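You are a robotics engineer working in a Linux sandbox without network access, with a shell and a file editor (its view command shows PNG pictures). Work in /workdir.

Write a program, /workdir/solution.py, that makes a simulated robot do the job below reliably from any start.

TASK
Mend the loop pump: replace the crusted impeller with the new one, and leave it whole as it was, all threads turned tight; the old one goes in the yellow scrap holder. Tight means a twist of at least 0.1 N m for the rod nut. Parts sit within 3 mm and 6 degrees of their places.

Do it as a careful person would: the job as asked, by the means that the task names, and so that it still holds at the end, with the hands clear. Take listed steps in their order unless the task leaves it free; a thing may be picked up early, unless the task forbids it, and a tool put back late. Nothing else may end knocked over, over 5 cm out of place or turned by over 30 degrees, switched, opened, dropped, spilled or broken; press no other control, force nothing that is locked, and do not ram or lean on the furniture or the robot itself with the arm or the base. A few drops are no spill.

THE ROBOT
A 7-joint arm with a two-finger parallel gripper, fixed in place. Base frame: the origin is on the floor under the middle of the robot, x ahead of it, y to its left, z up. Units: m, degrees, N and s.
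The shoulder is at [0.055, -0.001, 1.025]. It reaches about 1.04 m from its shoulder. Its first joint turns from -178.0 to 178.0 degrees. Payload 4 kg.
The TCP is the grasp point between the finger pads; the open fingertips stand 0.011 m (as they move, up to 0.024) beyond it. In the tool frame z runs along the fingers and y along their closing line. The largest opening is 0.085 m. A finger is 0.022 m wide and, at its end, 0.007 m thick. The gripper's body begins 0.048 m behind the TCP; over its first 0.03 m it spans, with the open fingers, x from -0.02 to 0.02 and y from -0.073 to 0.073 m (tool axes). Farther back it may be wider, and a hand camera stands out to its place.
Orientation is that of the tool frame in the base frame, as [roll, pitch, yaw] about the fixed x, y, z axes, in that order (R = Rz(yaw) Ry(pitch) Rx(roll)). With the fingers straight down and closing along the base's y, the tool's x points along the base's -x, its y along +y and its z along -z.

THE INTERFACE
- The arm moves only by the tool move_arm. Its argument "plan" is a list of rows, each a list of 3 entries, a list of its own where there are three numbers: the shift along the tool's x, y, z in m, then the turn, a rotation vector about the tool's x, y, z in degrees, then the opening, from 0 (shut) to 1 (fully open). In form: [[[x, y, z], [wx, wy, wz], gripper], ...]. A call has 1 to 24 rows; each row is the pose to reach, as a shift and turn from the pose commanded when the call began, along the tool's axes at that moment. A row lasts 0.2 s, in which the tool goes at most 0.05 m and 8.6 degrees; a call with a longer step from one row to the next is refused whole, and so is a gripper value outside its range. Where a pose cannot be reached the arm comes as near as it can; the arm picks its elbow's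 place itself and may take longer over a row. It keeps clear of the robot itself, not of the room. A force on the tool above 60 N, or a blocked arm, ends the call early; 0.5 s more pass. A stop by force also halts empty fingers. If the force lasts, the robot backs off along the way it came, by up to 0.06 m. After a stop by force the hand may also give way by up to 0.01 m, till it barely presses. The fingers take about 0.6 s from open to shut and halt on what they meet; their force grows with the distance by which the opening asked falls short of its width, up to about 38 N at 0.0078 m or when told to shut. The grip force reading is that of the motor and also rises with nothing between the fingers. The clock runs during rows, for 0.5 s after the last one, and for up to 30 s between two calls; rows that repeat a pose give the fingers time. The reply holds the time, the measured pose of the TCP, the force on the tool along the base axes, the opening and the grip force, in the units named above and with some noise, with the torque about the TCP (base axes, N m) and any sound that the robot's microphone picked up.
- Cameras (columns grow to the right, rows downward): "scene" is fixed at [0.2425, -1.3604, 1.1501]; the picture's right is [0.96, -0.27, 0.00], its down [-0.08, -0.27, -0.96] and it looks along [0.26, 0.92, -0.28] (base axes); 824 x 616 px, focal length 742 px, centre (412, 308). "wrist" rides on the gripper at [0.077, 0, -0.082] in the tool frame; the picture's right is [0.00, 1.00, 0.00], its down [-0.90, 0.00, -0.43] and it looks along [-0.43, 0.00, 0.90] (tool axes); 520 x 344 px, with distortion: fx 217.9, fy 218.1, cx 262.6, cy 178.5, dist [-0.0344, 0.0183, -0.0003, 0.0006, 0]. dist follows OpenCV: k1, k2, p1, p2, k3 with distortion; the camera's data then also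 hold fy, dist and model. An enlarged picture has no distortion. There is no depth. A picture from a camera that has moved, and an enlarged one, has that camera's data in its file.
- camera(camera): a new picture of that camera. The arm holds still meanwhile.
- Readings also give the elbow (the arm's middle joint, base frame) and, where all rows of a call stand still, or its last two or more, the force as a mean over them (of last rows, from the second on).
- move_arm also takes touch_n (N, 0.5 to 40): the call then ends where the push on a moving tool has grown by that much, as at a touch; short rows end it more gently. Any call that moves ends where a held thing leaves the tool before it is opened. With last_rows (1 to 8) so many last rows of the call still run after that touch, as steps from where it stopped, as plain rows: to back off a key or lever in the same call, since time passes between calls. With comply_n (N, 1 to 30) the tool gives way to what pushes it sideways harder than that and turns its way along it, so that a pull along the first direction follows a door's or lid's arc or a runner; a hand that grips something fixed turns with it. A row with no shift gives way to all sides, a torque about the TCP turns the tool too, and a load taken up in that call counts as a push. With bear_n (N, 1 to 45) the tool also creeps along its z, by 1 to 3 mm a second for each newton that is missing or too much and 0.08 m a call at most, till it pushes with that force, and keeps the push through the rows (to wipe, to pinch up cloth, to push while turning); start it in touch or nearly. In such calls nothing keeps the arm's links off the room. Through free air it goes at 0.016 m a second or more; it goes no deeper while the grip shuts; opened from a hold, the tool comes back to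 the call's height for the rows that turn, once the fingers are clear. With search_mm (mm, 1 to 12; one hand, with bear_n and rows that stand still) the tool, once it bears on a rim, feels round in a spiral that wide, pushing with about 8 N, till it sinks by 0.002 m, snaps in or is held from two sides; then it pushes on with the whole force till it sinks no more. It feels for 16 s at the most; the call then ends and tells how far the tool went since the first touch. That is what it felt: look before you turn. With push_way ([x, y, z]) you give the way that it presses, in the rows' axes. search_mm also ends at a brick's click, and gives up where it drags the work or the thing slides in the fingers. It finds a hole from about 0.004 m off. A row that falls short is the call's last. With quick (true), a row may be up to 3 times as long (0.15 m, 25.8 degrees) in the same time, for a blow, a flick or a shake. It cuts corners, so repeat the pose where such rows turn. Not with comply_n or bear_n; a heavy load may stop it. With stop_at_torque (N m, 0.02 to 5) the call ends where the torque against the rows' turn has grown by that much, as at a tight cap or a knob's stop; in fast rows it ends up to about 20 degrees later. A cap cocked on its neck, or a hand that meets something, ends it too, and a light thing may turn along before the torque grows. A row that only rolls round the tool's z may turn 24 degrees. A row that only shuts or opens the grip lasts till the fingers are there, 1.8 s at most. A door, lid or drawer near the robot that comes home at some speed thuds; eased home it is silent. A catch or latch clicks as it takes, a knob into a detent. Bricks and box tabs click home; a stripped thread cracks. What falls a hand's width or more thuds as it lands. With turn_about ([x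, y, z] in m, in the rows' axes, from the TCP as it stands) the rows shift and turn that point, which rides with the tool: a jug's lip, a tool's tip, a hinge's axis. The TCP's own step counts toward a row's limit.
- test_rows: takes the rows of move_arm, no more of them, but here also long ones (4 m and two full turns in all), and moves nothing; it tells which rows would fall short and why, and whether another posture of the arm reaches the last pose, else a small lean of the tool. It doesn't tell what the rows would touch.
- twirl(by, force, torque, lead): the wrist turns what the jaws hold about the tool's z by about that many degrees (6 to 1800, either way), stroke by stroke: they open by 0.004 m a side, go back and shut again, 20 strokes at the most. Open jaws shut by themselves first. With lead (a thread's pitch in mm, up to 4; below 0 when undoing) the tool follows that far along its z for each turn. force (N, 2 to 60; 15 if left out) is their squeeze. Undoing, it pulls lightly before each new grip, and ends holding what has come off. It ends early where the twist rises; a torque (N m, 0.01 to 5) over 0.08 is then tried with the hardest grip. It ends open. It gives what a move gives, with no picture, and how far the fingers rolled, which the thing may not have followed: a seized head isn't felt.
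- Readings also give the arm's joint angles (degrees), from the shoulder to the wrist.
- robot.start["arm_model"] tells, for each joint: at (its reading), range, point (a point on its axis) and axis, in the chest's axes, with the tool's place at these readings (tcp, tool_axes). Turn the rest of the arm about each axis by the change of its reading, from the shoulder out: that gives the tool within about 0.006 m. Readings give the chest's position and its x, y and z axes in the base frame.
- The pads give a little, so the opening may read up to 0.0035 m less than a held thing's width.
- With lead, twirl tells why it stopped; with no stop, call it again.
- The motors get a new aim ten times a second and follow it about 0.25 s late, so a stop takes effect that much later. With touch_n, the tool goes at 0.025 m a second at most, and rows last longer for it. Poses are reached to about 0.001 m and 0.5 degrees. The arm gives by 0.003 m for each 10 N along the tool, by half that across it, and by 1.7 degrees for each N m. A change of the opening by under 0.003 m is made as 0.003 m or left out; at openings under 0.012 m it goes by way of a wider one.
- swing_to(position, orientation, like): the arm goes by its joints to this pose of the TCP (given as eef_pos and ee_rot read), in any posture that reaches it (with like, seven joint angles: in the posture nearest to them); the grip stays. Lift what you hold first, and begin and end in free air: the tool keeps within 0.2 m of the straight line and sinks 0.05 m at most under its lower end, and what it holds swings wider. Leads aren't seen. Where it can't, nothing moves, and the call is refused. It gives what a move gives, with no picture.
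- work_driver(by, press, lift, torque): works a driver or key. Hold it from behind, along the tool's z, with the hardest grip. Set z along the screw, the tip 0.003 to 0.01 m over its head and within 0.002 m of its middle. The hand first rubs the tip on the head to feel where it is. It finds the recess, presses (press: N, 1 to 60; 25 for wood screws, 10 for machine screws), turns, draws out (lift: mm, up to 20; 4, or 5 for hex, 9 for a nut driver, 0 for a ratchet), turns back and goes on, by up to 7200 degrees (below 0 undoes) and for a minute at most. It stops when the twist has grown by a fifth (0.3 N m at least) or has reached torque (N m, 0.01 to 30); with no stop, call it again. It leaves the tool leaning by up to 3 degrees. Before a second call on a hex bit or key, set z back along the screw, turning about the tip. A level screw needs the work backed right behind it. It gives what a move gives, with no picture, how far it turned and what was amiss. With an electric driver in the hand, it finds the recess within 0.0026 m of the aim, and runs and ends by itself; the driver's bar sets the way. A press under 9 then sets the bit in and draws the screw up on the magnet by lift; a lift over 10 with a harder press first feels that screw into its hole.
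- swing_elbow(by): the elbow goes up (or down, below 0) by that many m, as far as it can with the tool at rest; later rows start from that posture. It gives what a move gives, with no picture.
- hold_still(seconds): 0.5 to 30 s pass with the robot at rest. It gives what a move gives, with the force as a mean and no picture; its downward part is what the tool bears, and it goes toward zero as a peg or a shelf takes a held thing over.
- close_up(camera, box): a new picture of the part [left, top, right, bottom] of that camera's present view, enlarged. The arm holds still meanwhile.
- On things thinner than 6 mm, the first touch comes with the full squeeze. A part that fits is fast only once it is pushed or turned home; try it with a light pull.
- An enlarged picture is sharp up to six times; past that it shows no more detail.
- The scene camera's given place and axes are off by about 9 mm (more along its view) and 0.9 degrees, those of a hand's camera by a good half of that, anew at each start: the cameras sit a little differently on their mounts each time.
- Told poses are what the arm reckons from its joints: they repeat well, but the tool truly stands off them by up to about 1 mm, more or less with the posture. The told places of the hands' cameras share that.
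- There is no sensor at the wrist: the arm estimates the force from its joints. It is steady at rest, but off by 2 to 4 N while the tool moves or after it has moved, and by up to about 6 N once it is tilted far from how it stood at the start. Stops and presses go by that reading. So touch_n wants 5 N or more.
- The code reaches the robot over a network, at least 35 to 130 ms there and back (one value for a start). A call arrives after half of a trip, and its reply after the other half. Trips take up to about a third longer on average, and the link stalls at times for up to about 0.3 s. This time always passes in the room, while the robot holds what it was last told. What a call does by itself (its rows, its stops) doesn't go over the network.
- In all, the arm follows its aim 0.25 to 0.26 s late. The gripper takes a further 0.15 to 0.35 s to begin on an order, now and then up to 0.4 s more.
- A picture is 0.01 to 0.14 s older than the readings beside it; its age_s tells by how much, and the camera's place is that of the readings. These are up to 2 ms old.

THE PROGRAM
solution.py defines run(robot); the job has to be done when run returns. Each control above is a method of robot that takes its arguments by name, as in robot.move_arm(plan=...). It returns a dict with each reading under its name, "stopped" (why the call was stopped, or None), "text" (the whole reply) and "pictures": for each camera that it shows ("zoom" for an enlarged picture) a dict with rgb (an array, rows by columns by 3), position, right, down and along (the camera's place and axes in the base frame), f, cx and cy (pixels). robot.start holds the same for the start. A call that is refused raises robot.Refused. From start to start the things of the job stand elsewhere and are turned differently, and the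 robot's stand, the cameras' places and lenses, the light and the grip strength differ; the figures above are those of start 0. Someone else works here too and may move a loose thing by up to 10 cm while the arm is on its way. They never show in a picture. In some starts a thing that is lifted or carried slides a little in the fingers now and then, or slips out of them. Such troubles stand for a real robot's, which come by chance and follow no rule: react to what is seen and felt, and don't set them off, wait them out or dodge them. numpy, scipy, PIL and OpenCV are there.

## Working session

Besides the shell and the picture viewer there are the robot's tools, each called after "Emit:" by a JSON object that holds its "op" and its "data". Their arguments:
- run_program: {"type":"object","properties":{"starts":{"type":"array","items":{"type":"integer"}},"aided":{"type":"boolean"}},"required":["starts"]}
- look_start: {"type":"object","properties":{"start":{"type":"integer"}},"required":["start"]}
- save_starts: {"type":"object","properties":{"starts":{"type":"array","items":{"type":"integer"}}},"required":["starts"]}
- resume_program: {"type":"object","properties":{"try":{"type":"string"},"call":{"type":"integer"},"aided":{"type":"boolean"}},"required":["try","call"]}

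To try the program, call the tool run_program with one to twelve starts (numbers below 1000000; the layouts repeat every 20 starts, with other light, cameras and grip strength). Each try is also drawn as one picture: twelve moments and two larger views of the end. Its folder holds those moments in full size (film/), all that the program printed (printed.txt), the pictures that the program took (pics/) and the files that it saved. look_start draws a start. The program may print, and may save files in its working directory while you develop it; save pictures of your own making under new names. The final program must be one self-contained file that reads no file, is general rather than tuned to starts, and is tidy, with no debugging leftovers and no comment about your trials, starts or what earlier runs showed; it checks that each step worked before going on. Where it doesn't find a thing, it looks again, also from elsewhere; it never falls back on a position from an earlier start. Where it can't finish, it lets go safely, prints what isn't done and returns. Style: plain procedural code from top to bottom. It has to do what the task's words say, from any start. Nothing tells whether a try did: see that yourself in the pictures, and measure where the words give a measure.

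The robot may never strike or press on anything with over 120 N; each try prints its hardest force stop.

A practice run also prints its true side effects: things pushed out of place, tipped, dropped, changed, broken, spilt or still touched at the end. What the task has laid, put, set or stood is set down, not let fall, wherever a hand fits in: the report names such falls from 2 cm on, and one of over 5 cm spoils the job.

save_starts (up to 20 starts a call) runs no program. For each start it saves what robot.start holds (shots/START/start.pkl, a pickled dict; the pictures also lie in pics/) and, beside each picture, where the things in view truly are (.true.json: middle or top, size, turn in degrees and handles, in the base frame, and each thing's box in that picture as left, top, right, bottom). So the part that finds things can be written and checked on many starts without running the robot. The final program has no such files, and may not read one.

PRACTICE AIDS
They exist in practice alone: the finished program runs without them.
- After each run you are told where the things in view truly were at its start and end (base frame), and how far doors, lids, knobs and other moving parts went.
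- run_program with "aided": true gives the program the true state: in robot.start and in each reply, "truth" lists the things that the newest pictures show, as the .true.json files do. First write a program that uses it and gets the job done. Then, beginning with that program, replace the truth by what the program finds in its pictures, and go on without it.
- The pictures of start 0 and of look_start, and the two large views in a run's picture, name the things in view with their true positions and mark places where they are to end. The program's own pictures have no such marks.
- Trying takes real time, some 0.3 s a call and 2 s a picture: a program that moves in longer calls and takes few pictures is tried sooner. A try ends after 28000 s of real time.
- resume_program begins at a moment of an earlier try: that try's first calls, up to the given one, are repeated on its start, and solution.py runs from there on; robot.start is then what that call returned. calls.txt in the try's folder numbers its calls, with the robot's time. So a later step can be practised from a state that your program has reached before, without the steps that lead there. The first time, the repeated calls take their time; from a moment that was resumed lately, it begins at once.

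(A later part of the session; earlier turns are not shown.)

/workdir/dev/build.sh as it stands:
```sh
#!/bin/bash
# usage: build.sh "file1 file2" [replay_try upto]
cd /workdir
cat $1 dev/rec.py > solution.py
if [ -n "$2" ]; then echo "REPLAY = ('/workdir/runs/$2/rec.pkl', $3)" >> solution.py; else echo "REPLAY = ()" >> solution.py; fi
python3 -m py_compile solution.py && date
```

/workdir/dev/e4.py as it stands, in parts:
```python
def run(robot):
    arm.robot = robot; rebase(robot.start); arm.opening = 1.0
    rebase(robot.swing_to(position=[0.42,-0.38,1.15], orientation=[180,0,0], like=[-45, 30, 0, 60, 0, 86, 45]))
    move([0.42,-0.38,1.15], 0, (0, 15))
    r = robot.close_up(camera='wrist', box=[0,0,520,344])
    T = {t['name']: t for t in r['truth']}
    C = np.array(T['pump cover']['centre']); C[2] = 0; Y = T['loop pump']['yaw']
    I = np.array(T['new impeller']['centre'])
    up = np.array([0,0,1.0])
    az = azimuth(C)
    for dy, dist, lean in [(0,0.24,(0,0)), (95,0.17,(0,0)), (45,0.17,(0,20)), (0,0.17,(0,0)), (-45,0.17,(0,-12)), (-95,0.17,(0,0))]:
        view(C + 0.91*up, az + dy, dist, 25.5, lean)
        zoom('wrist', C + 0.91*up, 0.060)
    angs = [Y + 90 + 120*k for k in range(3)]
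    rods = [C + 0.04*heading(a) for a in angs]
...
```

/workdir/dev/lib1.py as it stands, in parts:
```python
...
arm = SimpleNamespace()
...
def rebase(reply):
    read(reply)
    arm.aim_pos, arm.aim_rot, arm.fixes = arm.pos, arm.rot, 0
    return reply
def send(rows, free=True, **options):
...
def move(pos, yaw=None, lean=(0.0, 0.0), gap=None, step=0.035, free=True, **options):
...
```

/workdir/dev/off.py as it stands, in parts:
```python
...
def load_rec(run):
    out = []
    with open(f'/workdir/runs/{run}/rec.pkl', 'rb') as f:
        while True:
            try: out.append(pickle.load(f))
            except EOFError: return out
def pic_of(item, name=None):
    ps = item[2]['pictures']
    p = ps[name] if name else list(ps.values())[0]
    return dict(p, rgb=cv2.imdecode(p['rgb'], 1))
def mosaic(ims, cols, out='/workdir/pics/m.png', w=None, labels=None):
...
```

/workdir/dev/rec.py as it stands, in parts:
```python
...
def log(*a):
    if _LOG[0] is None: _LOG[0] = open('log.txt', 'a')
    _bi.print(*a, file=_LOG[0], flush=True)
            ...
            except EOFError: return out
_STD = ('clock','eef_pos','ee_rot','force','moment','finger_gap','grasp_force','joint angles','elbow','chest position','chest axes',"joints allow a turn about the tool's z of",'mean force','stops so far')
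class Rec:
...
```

View /workdir/pics/m.png

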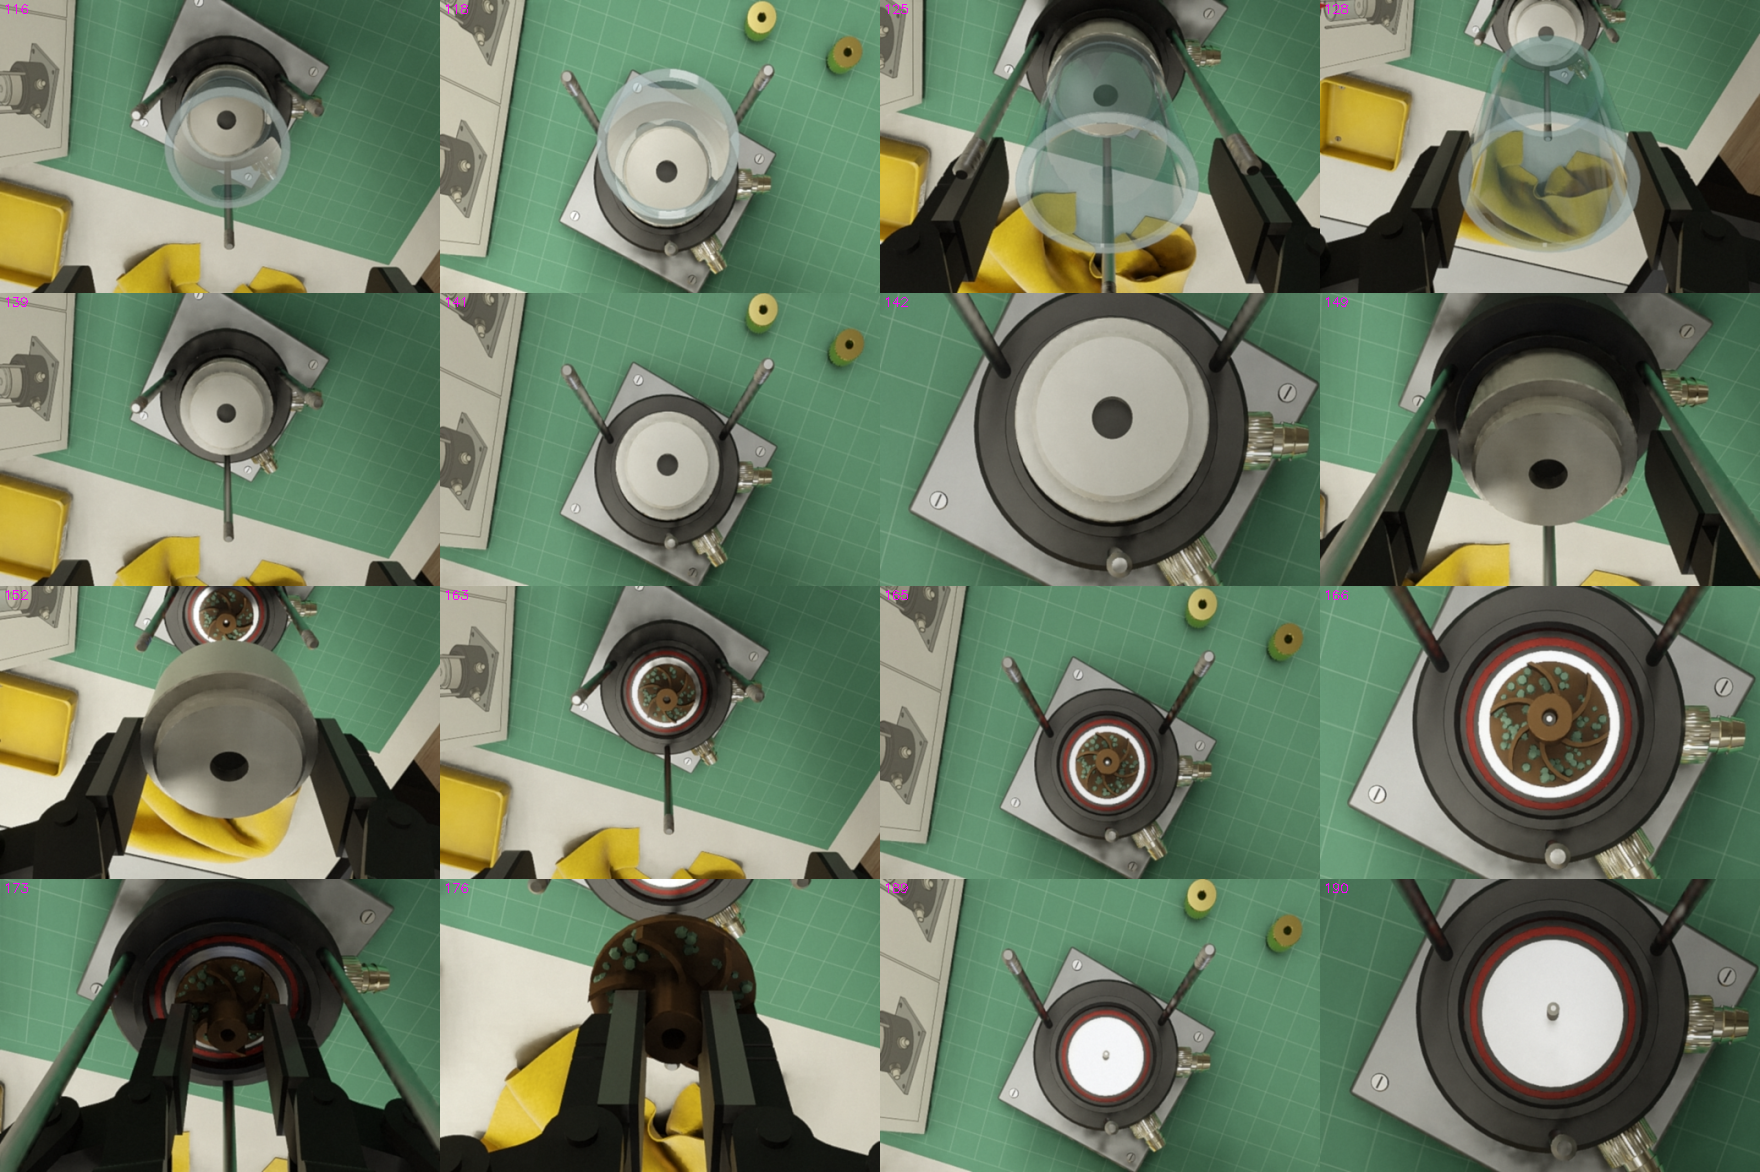

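```bash
cd /workdir && cat > dev/v0.py <<'EOF'
import math, sys
import cv2, numpy as np
from scipy.spatial.transform import Rotation
from scipy.optimize import least_squares
from types import SimpleNamespace
sys.path.insert(0, '/workdir/dev')
from off import *
def shot_of(pic, cal=np.zeros(7)):
    axes = np.array([pic['right'], pic['down'], pic['along']], float)
    u, _, vt = np.linalg.svd(axes)
    s = SimpleNamespace(told_axes=u @ vt, told_pos=np.array(pic['position'], float), told_f=pic['f'], centre=np.array([pic['cx'], pic['cy']]), rgb=pic['rgb'])
    s.img = cv2.GaussianBlur(pic['rgb'].astype(np.float32), (0, 0), 0.8)
    return correct(s, cal)
def correct(s, cal):
    s.pos = s.told_pos + s.told_axes.T @ cal[:3]
    s.axes = Rotation.from_rotvec(cal[3:6]).as_matrix() @ s.told_axes
    s.f = s.told_f*(1 + cal[6])
    return s
def pixels(s, P):
    c = (P - s.pos) @ s.axes.T
    return s.centre + s.f*c[..., :2]/np.maximum(c[..., 2:], 1e-3)
def sample(img, uv):
    sh = uv.shape[:-1]
    m = uv.reshape(sh[0], -1, 2).astype(np.float32)
    return cv2.remap(img, m[..., 0], m[..., 1], cv2.INTER_CUBIC, borderMode=cv2.BORDER_REPLICATE).reshape(sh + img.shape[2:])
def plan(s, c, half, res, yaw=0):
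    g = np.arange(-half, half + res/2, res)
    a, b = np.meshgrid(g, -g)
    co, si = math.cos(math.radians(yaw)), math.sin(math.radians(yaw))
    P = np.stack([c[0] + co*a - si*b, c[1] + si*a + co*b, np.full_like(a, c[2])], -1)
    return sample(s.rgb.astype(np.float32), pixels(s, P))
def ring(r, z, n, c=(0, 0)):
    a = np.arange(n)*2*np.pi/n
    return np.stack([c[0] + r*np.cos(a), c[1] + r*np.sin(a), np.full(n, z)], -1), np.stack([-np.sin(a), np.cos(a), np.zeros(n)], -1)
def edges(s, P, T, reach):
    uv = pixels(s, P); t = pixels(s, P + 1e-4*T) - uv
    t /= np.linalg.norm(t, axis=1, keepdims=True); n = t[:, ::-1]*[1, -1]
    d = np.arange(-reach - 1, reach + 1.01, 0.5)
    prof = sum(sample(s.img, (uv + k*t)[:, None] + d[None, :, None]*n[:, None]) for k in (-1, 0, 1))/3
    g = np.linalg.norm(prof[:, 2:] - prof[:, :-2], axis=2); d = d[1:-1]
    peak = (g[:, 1:-1] >= g[:, :-2]) & (g[:, 1:-1] > g[:, 2:])
    w = np.sqrt(g[:, 1:-1])*peak*np.exp(-0.5*(d[1:-1]/reach)**2*2)
    k = w.argmax(1) + 1; i = np.arange(len(P))
    a, b, c = g[i, k-1], g[i, k], g[i, k+1]
    off = d[k] + 0.5*np.clip(0.5*(a - c)/np.minimum(a - 2*b + c, -1e-6), -0.5, 0.5)
    h, wd = s.img.shape[:2]
    inside = (uv > reach + 2).all(1) & (uv < [wd - reach - 3, h - reach - 3]).all(1)
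    return uv + off[:, None]*n, n, np.clip(b/12, 0, 1)*(w.max(1) > 0)*inside
EOF
cat > dev/t1.py <<'EOF'
from v0 import *
import pickle
def model(d):
    parts = [ring(d[0], d[1], 90), ring(d[2], d[3], 30)]
    for k in range(3):
        c = d[6]*np.array([math.cos(k*2*np.pi/3), math.sin(k*2*np.pi/3)])
        parts += [ring(d[4], 0, 40, c), ring(d[5], 0, 20, c)]
    return np.concatenate([p[0] for p in parts]), np.concatenate([p[1] for p in parts])
D0 = np.array([0.029, -0.016, 0.0085, -0.005, 0.01, 0.003, 0.04])
def place(M, x):
    R = Rotation.from_rotvec([0, 0, x[3]]).as_matrix()
    return M[0] @ R.T + x[:3], M[1] @ R.T
out = {}
for run, ns in [('007_start15', [5,7,9,11,13,15]), ('007_start1', [5,7,9,11,13,15]), ('007_start7', [5,7,9,11,13,15]), ('006_start0', [6,8,10,12,14,16]), ('006_start1', [6,8,10,12,14,16])]:
    rec = load_rec(run)
    T = {t['name']: t for t in rec[ns[0]][2]['truth']}
    x0 = np.array([*T['pump cover']['centre'][:2], 0.915, math.radians(T['loop pump']['yaw'] + 90)])
    shots = [shot_of(pic_of(rec[n])) for n in ns]
    M = model(D0); obs = []
    for s in shots:
        P, Tn = place(M, x0); uv = pixels(s, P); t = pixels(s, P + 1e-4*Tn) - uv; t /= np.linalg.norm(t, axis=1, keepdims=True); n = t[:, ::-1]*[1, -1]
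        im = cv2.GaussianBlur(s.img, (0,0), 1.5); gx = cv2.Sobel(im, -1, 1, 0)/8; gy = cv2.Sobel(im, -1, 0, 1)/8
        best = (-1,)
        for sc in (0.96, 1, 1.04):
            g = np.arange(-30, 31, 1.0); sh = np.stack(np.meshgrid(g, g), -1).reshape(-1, 1, 2)
            q = uv.mean(0) + (uv - uv.mean(0))*sc + sh
            e = np.linalg.norm(sample(gx, q)*n[:, :1] + sample(gy, q)*n[:, 1:], axis=2)
            sco = (e/(e + 8)).mean(1); k = sco.argmax()
            if sco[k] > best[0]: best = (sco[k], q[k])
        obs.append((best[1], n, np.ones(len(n))))
    def res(v, free_d):
        M = model(D0 + v[11:]*free_d); P, _ = place(M, v[7:11]); r = []
        for s, (q, n, w) in zip(shots, obs):
            r.append(((pixels(correct(s, v[:7]), P) - q)*n).sum(1)*w)
        return np.concatenate(r + [v[:3]/0.01, v[3:6]/0.01, v[6:7]/0.002, v[11:]/0.002, [v[17]/1e-5]])
    v = np.concatenate([np.zeros(7), x0, np.zeros(7)])
    for reach in (0, 5, 4, 3, 2, 2):
        if reach:
            P, Tn = place(model(D0 + v[11:]), v[7:11])
            obs = [edges(correct(s, v[:7]), P, Tn, reach) for s in shots]
        v = least_squares(res, v, args=(1.0*(reach > 0),), loss='cauchy', f_scale=max(reach, 2)/4, x_scale=0.001).x
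    r = res(v, 1)[:6*300].reshape(6, -1)
    print(run, 'cal', np.round(v[:3]*1e3, 2), np.round(np.degrees(v[3:6]), 2), 'f', round(v[6], 4), 'pump', np.round((v[7:10] - x0[:3])*1e3, 2), 'dims', np.round((D0 + v[11:])*1e3, 2), 'mad', np.round(np.median(abs(r), 1), 2))
    out[run] = v
    if run == '007_start15':
        ims = []
        P, Tn = place(model(D0 + v[11:]), v[7:11])
        for s in shots:
            im = cv2.resize(correct(s, v[:7]).rgb, None, fx=2, fy=2, interpolation=cv2.INTER_CUBIC)
            for u in pixels(s, P): cv2.circle(im, tuple(np.round((u*2 + 0.5)*8).astype(int)), 6, (255,0,0), -1, cv2.LINE_AA, 3)
            ims.append(im[60:660, 220:820])
        mosaic(ims[1:4], 3)
pickle.dump(out, open('/workdir/dev/cal.pkl', 'wb'))
EOF
cd dev && time python3 t1.py
```

```text
007_start15 cal [-1.7   1.49  5.08] [ 0.24  0.27 -0.08] f 0.0001 pump [ 1.79 -1.2   1.17] dims [ 28.01 -15.99   8.97  -6.47   9.64   3.01  40.  ] mad [0.23 0.46 0.32 0.32 0.71 0.43]
007_start1 cal [-1.87  0.27 -0.89] [-0.05 -0.55  0.08] f 0.0001 pump [-0.54  0.09  0.92] dims [ 28.01 -16.11   8.01  -5.03   9.61   2.97  40.  ] mad [0.21 0.41 0.27 0.38 0.29 0.18]
007_start7 cal [-3.6   3.93  4.61] [ 0.14 -0.2  -0.13] f 0.0092 pump [-0.55  0.65 -0.48] dims [ 28.95 -16.99   8.02  -4.87   9.61   3.02  40.  ] mad [0.27 0.38 0.22 0.3  0.24 0.92]
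006_start0 cal [-0.21  2.   -4.33] [ 0.08 -0.11 -0.74] f -0.0009 pump [ 0.63 -1.08  1.74] dims [ 28.01 -16.1    8.02  -4.94   9.62   3.    40.  ] mad [0.14 0.39 0.23 0.22 0.16 0.49]
006_start1 cal [-1.44  0.06 -0.33] [-0.03 -0.44 -0.15] f -0.0003 pump [-0.47  0.17  0.53] dims [ 27.98 -16.11   8.01  -5.     9.61   2.98  40.  ] mad [0.17 0.33 0.23 0.48 0.31 0.25]
real	0m13.128s
user	0m16.649s
sys	0m0.905s
```

View /workdir/pics/m.png

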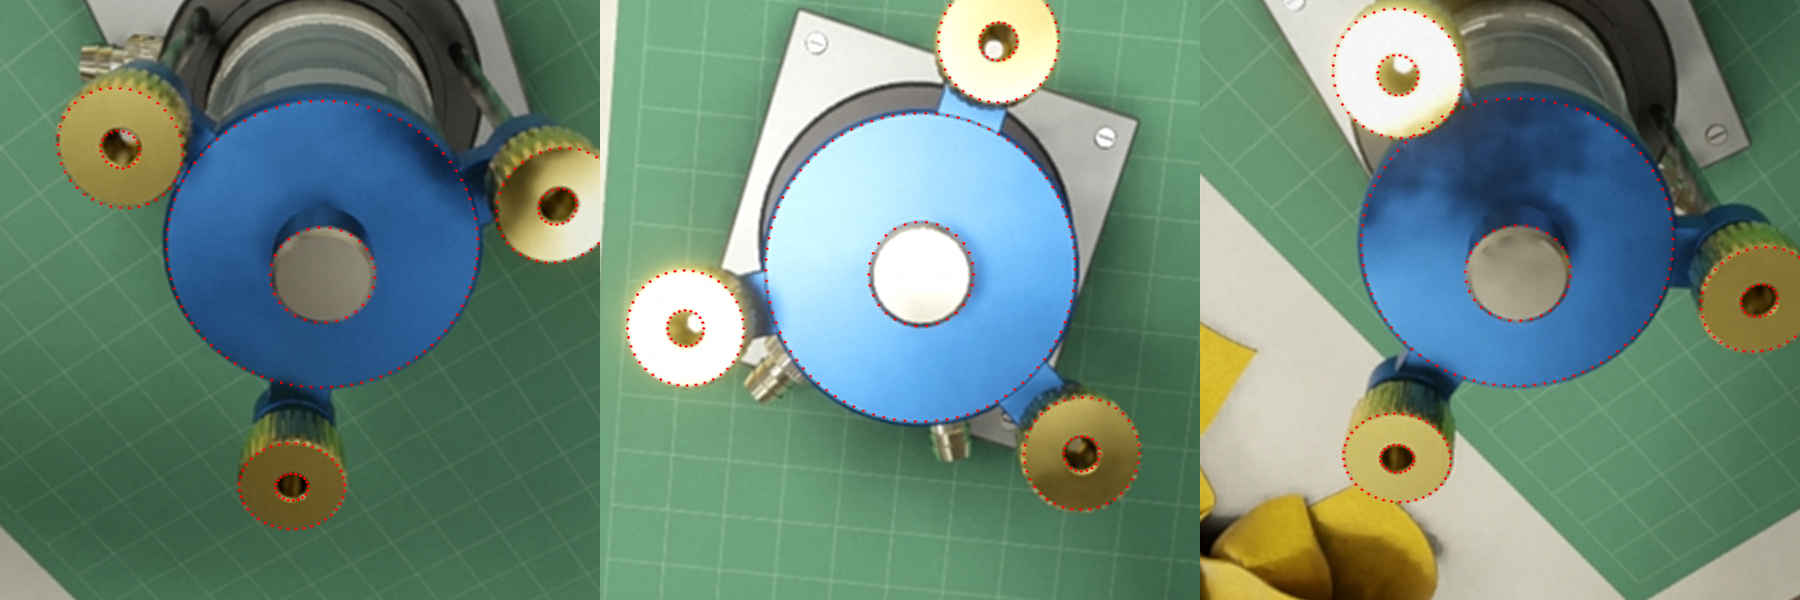

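```bash
cd /workdir/dev && cat > t2.py <<'EOF'
from v0 import *
import pickle
from scipy.ndimage import maximum_filter
from scipy.optimize import minimize
cal = pickle.load(open('cal.pkl','rb'))['007_start15'][:7]
rec = load_rec('007_start15')
def grads(s):
    s.gx = cv2.Sobel(s.img, -1, 1, 0)/8; s.gy = cv2.Sobel(s.img, -1, 0, 1)/8; return s
def score(s, c, rz):
    a = np.arange(120)*2*np.pi/120
    P = np.stack([c[0] + rz[:, :1]*np.cos(a), c[1] + rz[:, :1]*np.sin(a), rz[:, 1:] + 0*a], -1)
    T = np.stack([-np.sin(a), np.cos(a), 0*a], -1)
    uv = pixels(s, P); t = pixels(s, P + 1e-4*T) - uv; t /= np.linalg.norm(t, axis=-1, keepdims=True)
    gx, gy = sample(s.gx, uv), sample(s.gy, uv)
    e = np.linalg.norm(gx*t[..., 1:] - gy*t[..., :1], axis=-1)
    return (e/(e + 6)).mean(1)
def scan(name, ns, c, rs, zs, top=9):
    shots = [grads(shot_of(pic_of(rec[n]), cal)) for n in ns]
    rz = np.stack(np.meshgrid(rs, zs), -1).reshape(-1, 2)
    c = np.array(c, float)
    for it in range(3):
        S = np.mean([score(s, c, rz) for s in shots], 0).reshape(len(zs), len(rs))
        pk = np.argwhere(S == maximum_filter(S, (15, 3))); pk = pk[np.argsort(-S[tuple(pk.T)])][:top]
        best = np.array([[rs[j], zs[i]] for i, j in pk])
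        if it < 2:
            f = lambda v: -sum(score(s, v[:2]*1e-3, best[:4] + np.c_[v[2:6], v[6:]]*1e-3).sum() for s in shots)
            c = minimize(f, np.r_[c*1e3, np.zeros(8)], method='Powell', options=dict(maxiter=4)).x[:2]*1e-3
    print(name, np.round(c, 4), ' '.join(f'({rs[j]*1e3:.1f},{zs[i]*1e3:.1f}:{S[i,j]:.2f})' for i, j in sorted(pk, key=lambda p: p[1])))
    return c, shots
rs = np.arange(0.001, 0.05, 0.0002)
c, sh = scan('base', [163,165,166,173,187,189,190], [0.4335,-0.3145], rs, np.arange(0.78, 0.82, 0.0004), 14)
scan('cover', [139,141,142,149], c, rs[rs<0.032], np.arange(0.812, 0.835, 0.0004), 7)
scan('tube', [116,118,125], c, rs[(rs<0.032)&(rs>0.02)], np.arange(0.88, 0.90, 0.0004), 4)
ims = [plan(sh[4], [*c, 0.7485], 0.07, 0.00025, -101), plan(sh[5], [*c, 0.7485], 0.07, 0.00025, -101), plan(sh[5], [*c, 0.907], 0.05, 0.00025*5/7, -101)]
for im in ims:
    for k in range(0, 561, 40): im[k, ::8] = (255,0,0); im[::8, k] = (255,0,0)
mosaic(ims + [cv2.resize(pic_of(rec[n])['rgb'], (561, 420)) for n in (148, 172, 191)], 3)
EOF
time python3 t2.py
```

```text
base [ 0.4346 -0.3148] (1.4,814.0:0.72) (2.0,810.0:0.69) (23.6,795.2:0.87) (23.8,812.4:0.66) (24.4,809.2:0.66) (27.0,780.4:0.63) (27.6,795.6:0.66) (27.6,804.8:0.62) (29.6,796.0:0.67) (29.8,806.8:0.63) (31.0,801.6:0.71) (43.8,801.2:0.63) (44.0,795.6:0.62) (46.2,793.2:0.78)
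cover [ 0.4345 -0.3142] (5.8,828.8:0.87) (22.0,829.2:0.60) (23.4,822.8:0.53) (24.8,817.6:0.41) (25.4,814.8:0.41) (29.0,822.4:0.81) (30.4,815.2:0.65)
tube [ 0.4349 -0.3145] (24.0,891.2:0.63) (25.2,898.4:0.46) (28.0,892.0:0.78) (28.0,883.6:0.45)
real	0m19.012s
user	0m18.171s
sys	0m2.808s
```

View /workdir/pics/m.png

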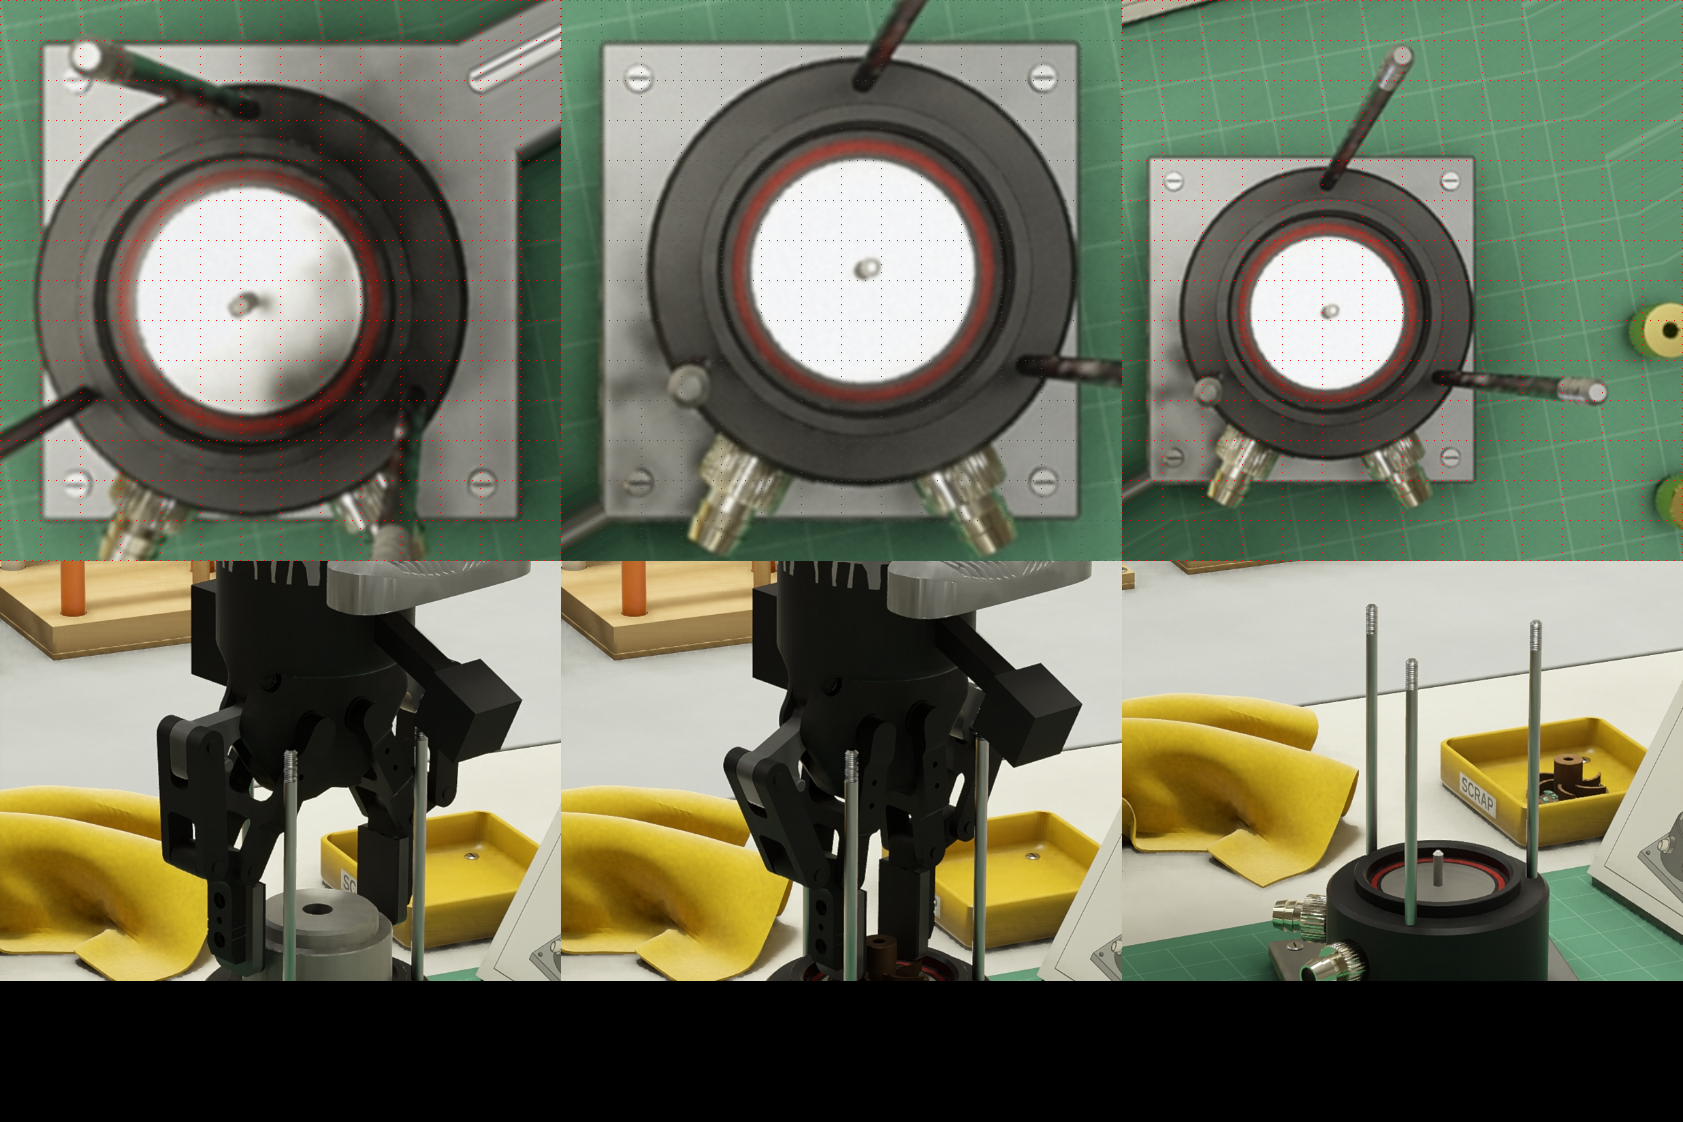

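```bash
cd /workdir && cat > dev/e5.py <<'EOF'
def run(robot):
    arm.robot = robot; rebase(robot.start); arm.opening = 0.4
    P = [0.42,-0.36,1.0]
    for per, span in [(8.3,200),(11.2,200),(13.4,200),(16.7,200),(11.8,260),(23,90)]:
        rebase(robot.swing_to(position=P, orientation=[180,0,-45], like=[-45, 30, 0, 70, 0, 80, 0]))
        move(P, -45 - span/2)
        out = []
        for k in range(4):
            by = -span*(-1)**k; n = math.ceil(span/per); t = arm.reply['clock']
            send([(np.zeros(3), np.array([0,0,by*i/n]), 0.4) for i in range(1,n+1)], free=False)
            j = arm.reply['joint angles']; out.append((round(arm.reply['clock']-t,1), j[2], j[6]))
        log('R', per, span, out)
EOF
dev/build.sh "dev/lib1.py dev/e5.py"
```

```text
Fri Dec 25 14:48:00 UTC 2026
```

Emit:
{"op": "run_program", "data": {"starts": [1], "aided": true}}

```text
start 1: the program crashed; ended at 10 s after 3 calls; force stops 0; side effects: none; picture: runs/008_start1/film.png
truly, at the start (base frame, m): loop pump middle [0.417, -0.363, 0.823], turned -98.0 degrees; new impeller middle [0.577, -0.665, 0.754], turned -98.0 degrees; pump cover middle [0.42, -0.364, 0.811], turned -98.0 degrees; reservoir tube middle [0.42, -0.364, 0.856], turned -98.0 degrees; reservoir top middle [0.43, -0.365, 0.897], turned -98.0 degrees; rod nut middle [0.46, -0.369, 0.907], turned -98.0 degrees; rod nut middle [0.405, -0.327, 0.907], turned -98.0 degrees; rod nut middle [0.396, -0.396, 0.907], turned -98.0 degrees; yellow scrap holder top [0.685, -0.13, 0.744], turned -90.0 degrees
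truly, at the end (base frame, m): loop pump middle [0.417, -0.363, 0.823], turned -98.0 degrees; new impeller middle [0.577, -0.665, 0.754], turned -98.0 degrees; pump cover middle [0.42, -0.364, 0.811], turned -98.0 degrees; reservoir tube middle [0.42, -0.364, 0.856], turned -98.0 degrees; reservoir top middle [0.43, -0.365, 0.897], turned -98.0 degrees; rod nut middle [0.46, -0.369, 0.907], turned -98.0 degrees; rod nut middle [0.405, -0.327, 0.907], turned -98.0 degrees; rod nut middle [0.396, -0.396, 0.907], turned -98.0 degrees; yellow scrap holder top [0.685, -0.13, 0.744], turned -90.0 degrees; drip towel middle [0.47, -0.077, 0.76], its own corners [[0.411, -0.049, 0.741], [0.444, -0.163, 0.741], [0.513, -0.171, 0.741], [0.566, 0.038, 0.742]], 29% lying open; leaflet middle [0.803, -0.469, 0.873], turned -95.0 degrees; blue spares tray middle [0.592, -0.685, 0.746], turned -98.0 degrees
Traceback (most recent call last):
  File "solution.py", line 155, in run
    try: _run(Rec(robot, *REPLAY))
         ~~~~^^^^^^^^^^^^^^^^^^^^^
  File "solution.py", line 92, in run
    send([(np.zeros(3), np.array([0,0,by*i/n]), 0.4) for i in range(1,n+1)], free=False)
    ~~~~^^^^^^^^^^^^^^^^^^^^^^^^^^^^^^^^^^^^^^^^^^^^^^^^^^^^^^^^^^^^^^^^^^^^^^^^^^^^^^^^
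  File "solution.py", line 32, in send
    reply = arm.robot.move_arm(plan=[[[float(v) for v in s], [float(v) for v in w], float(g)] for s, w, g in rows], **options)
  File "solution.py", line 136, in call
    log(f'#{self.n} {name} REFUSED', item[2]); raise self.Refused(item[2])
                                               ^^^^^^^^^^^^^^^^^^^^^^^^^^^
Refused: the rows must be a list of 1 to 24 entries
```

```bash
cd /workdir; grep "^R" runs/008_start1/log.txt
```

```text
Refused: the rows must be a list of 1 to 24 entries
```

```bash
cd /workdir; ls; ls dev runs; cat dev/rec.py; cat dev/build.sh; cat dev/lib1.py
```

```text
__pycache__
dev
pics
runs
shots
solution.py
start0
dev:
build.sh
cal.pkl
e1.py
e2.py
e3.py
e4.py
e5.py
lg.sh
lib0.py
lib1.py
mos.py
off.py
rec.py
t1.py
t2.py
v0.py

runs:
002_start1
003_start0
004_start0
005_start0
005_start1
005_start2
005_start3
006_start0
006_start1
007_start1
007_start15
007_start7
008_start1

# ---------------------------------------------------------------- development harness
import pickle as _pk, os as _os, time as _time, traceback as _tb, builtins as _bi
_LOG = [None]
def log(*a):
    if _LOG[0] is None: _LOG[0] = open('log.txt', 'a')
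    _bi.print(*a, file=_LOG[0], flush=True)
def _pack(r):
    r = dict(r)
    r['pictures'] = {k: dict(p, rgb=cv2.imencode('.png', p['rgb'])[1]) for k, p in r.get('pictures', {}).items()}
    return r
def _unpack(r):
    r = dict(r)
    r['pictures'] = {k: dict(p, rgb=cv2.imdecode(p['rgb'], 1)) for k, p in r['pictures'].items()}
    return r
def load_rec(path):
    out = []
    with open(path, 'rb') as f:
        while True:
            try: out.append(_pk.load(f))
            except EOFError: return out
_STD = ('clock','eef_pos','ee_rot','force','moment','finger_gap','grasp_force','joint angles','elbow','chest position','chest axes',"joints allow a turn about the tool's z of",'mean force','stops so far')
class Rec:
    def __init__(self, robot, replay=None, upto=0):
        self.robot, self.Refused, self.n = robot, robot.Refused, 0
        self.old = load_rec(replay)[:upto+1] if replay else []
        self.f = open('rec.pkl', 'wb')
        first = self.old[0] if self.old else ('start', {}, _pack(robot.start))
        _pk.dump(first, self.f)
        self.start = _unpack(first[2])
    def __getattr__(self, name):
        def call(**kw):
            self.n += 1
            if self.n < len(self.old):
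                item = self.old[self.n]
                if item[0] != name: raise RuntimeError(f'replay differs at {self.n}: {item[0]} / {name}')
            else:
                try: item = (name, kw, _pack(getattr(self.robot, name)(**kw)))
                except self.Refused as e: item = (name, kw, str(e))
            _pk.dump(item, self.f); self.f.flush()
            if isinstance(item[2], str):
                log(f'#{self.n} {name} REFUSED', item[2]); raise self.Refused(item[2])
            r = _unpack(item[2])
            opts = {k: v for k, v in kw.items() if k not in ('plan', 'like')}
            if name in ('camera', 'close_up'):
                log(f'#{self.n} {name}', opts)
                for t in r.get('truth', []):
                    if 'tilt' in t and t['name'] not in ('leaflet',):
                        key = (t['name'], tuple(t['centre']), t['yaw'], t['tilt'])
                        if key not in self.__dict__.setdefault('told', set()):
                            self.told.add(key); log('      T', t['name'], t['centre'], 'yaw', t['yaw'], 'tilt', t['tilt'], t['foot_top_z'])
            elif 'eef_pos' in r:
                extra = [l for l in r['text'].split('\n') if l.split(':')[0] not in _STD]
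                log(f"#{self.n} {name[:5]} t{r['clock']}", *r['eef_pos'], '|', *r['ee_rot'], 'F', *r['force'], 'Mz', r['moment'][2], 'g', r['finger_gap'], r['grasp_force'], 'j7', r['joint angles'][6], opts or '', extra or '')
            else: log(f'#{self.n} {name}', r['text'])
            return r
        return call
_run = run
def run(robot):
    t = _time.process_time()
    try: _run(Rec(robot, *REPLAY))
    except Exception:
        log(_tb.format_exc()); raise
    log('cpu', _time.process_time() - t)
#!/bin/bash
# usage: build.sh "file1 file2" [replay_try upto]
cd /workdir
cat $1 dev/rec.py > solution.py
if [ -n "$2" ]; then echo "REPLAY = ('/workdir/runs/$2/rec.pkl', $3)" >> solution.py; else echo "REPLAY = ()" >> solution.py; fi
python3 -m py_compile solution.py && date
import math
from types import SimpleNamespace
import cv2
import numpy as np
from scipy.spatial.transform import Rotation

arm = SimpleNamespace()
def wrap(a, period=360.0):
    return (a + period/2) % period - period/2
def heading(a):
    return np.array([math.cos(math.radians(a)), math.sin(math.radians(a)), 0.0])
def azimuth(p):
    return math.degrees(math.atan2(p[1], p[0] - 0.06))
def pointing(yaw, lean=(0.0, 0.0)):
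    return Rotation.from_euler('xyz', [180, 0, yaw], degrees=True).as_matrix() @ Rotation.from_rotvec([lean[0], lean[1], 0], degrees=True).as_matrix()
def read(reply, trust=0.0):
    arm.reply = reply
    arm.pos = np.array(reply['eef_pos'], float)
    arm.rot = Rotation.from_euler('xyz', reply['ee_rot'], degrees=True).as_matrix()
    arm.force = np.array(reply['force'], float)
    arm.gap = reply['finger_gap']
    arm.wrist = reply['joint angles'][6]
    if trust:
        arm.aim_pos = arm.aim_pos + trust*(arm.pos - arm.aim_pos)
        arm.aim_rot = arm.aim_rot @ Rotation.from_rotvec(trust*Rotation.from_matrix(arm.aim_rot.T @ arm.rot).as_rotvec()).as_matrix()
    return reply
def rebase(reply):
    read(reply)
    arm.aim_pos, arm.aim_rot, arm.fixes = arm.pos, arm.rot, 0
    return reply
def send(rows, free=True, **options):
    reply = arm.robot.move_arm(plan=[[[float(v) for v in s], [float(v) for v in w], float(g)] for s, w, g in rows], **options)
    shift, turn, arm.opening = rows[-1]
    if reply['stopped'] or 'bear_n' in options or 'comply_n' in options:
        return rebase(reply)
    arm.aim_pos = arm.aim_pos + arm.aim_rot @ shift
    arm.aim_rot = arm.aim_rot @ Rotation.from_rotvec(turn, degrees=True).as_matrix()
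    if not free: return read(reply)
    arm.fixes += 1
    return read(reply, max(1/arm.fixes, 0.1))
def tool_yaw(rot=None):
    rot = arm.aim_rot if rot is None else rot
    return math.degrees(math.atan2(rot[1, 0], rot[0, 0]))
def move(pos, yaw=None, lean=(0.0, 0.0), gap=None, step=0.035, free=True, **options):
    pos = np.array(pos, float)
    opening = arm.opening if gap is None else gap/0.085
    while True:
        yaw0 = tool_yaw()
        yaw1 = yaw0 if yaw is None else yaw
        wound = arm.wrist + wrap(yaw0 - azimuth(arm.aim_pos) - arm.wrist)
        turn = 0.0 if yaw is None else wrap(yaw1 - azimuth(pos)) - wound + azimuth(pos) - azimuth(arm.aim_pos)
        lean0 = Rotation.from_matrix(pointing(yaw0).T @ arm.aim_rot).as_rotvec(degrees=True)[:2]
        dlean = np.array(lean) - lean0
        n = max(1, math.ceil(max(np.linalg.norm(pos - arm.aim_pos)/step, (abs(turn) + np.linalg.norm(dlean))/8.2)))
        rows = []
        for i in range(1, min(n, 20) + 1):
            rot = pointing(yaw0 + turn*i/n, lean0 + dlean*i/n)
            rows.append((arm.aim_rot.T @ (pos - arm.aim_pos)*i/n, Rotation.from_matrix(arm.aim_rot.T @ rot).as_rotvec(degrees=True), opening))
        reply = send(rows, free, **options)
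        if n <= 20 or reply['stopped']: return reply
def jaws(gap):
    return send([(np.zeros(3), np.zeros(3), gap/0.085)], free=False)
def roll_rows(by, opening, z=0.0):
    n = math.ceil(abs(by)/23.0)
    return [(np.array([0, 0, z]), np.array([0, 0, by*i/n]), opening) for i in range(1, n + 1)]
def project(pic, P):
    d = np.asarray(P) - pic['position']
    z = d @ pic['along']
    return pic['cx'] + pic['f']*(d @ pic['right'])/z, pic['cy'] + pic['f']*(d @ pic['down'])/z, z
def zoom(camera, P, half):
    if camera == 'scene': pic = arm.robot.start['pictures']['scene']; W, H = 824, 616
    else:
        R = arm.rot; W, H = 520, 344
        pic = dict(position=arm.pos + R @ [0.077,0,-0.082], right=R @ [0,1,0], down=R @ [-0.9025,0,-0.4308], along=R @ [-0.4308,0,0.9025], f=218., cx=262.6, cy=178.5)
    u, v, z = project(pic, P)
    h = half*pic['f']/z; w = h*W/H
    u = min(max(u, w), W - w); v = min(max(v, h), H - h)
    return arm.robot.close_up(camera=camera, box=[int(max(0,u-w)), int(max(0,v-h)), int(min(W,u+w)), int(min(H,v+h))])
def view(P, yaw, dist, off=25.5, lean=(0.0, 0.0)):
    R = pointing(yaw, lean)
    ray = R @ [-math.sin(math.radians(off)), 0, math.cos(math.radians(off))]
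    move(np.array(P) - dist*ray - R @ [0.077, 0, -0.082], yaw, lean)
```

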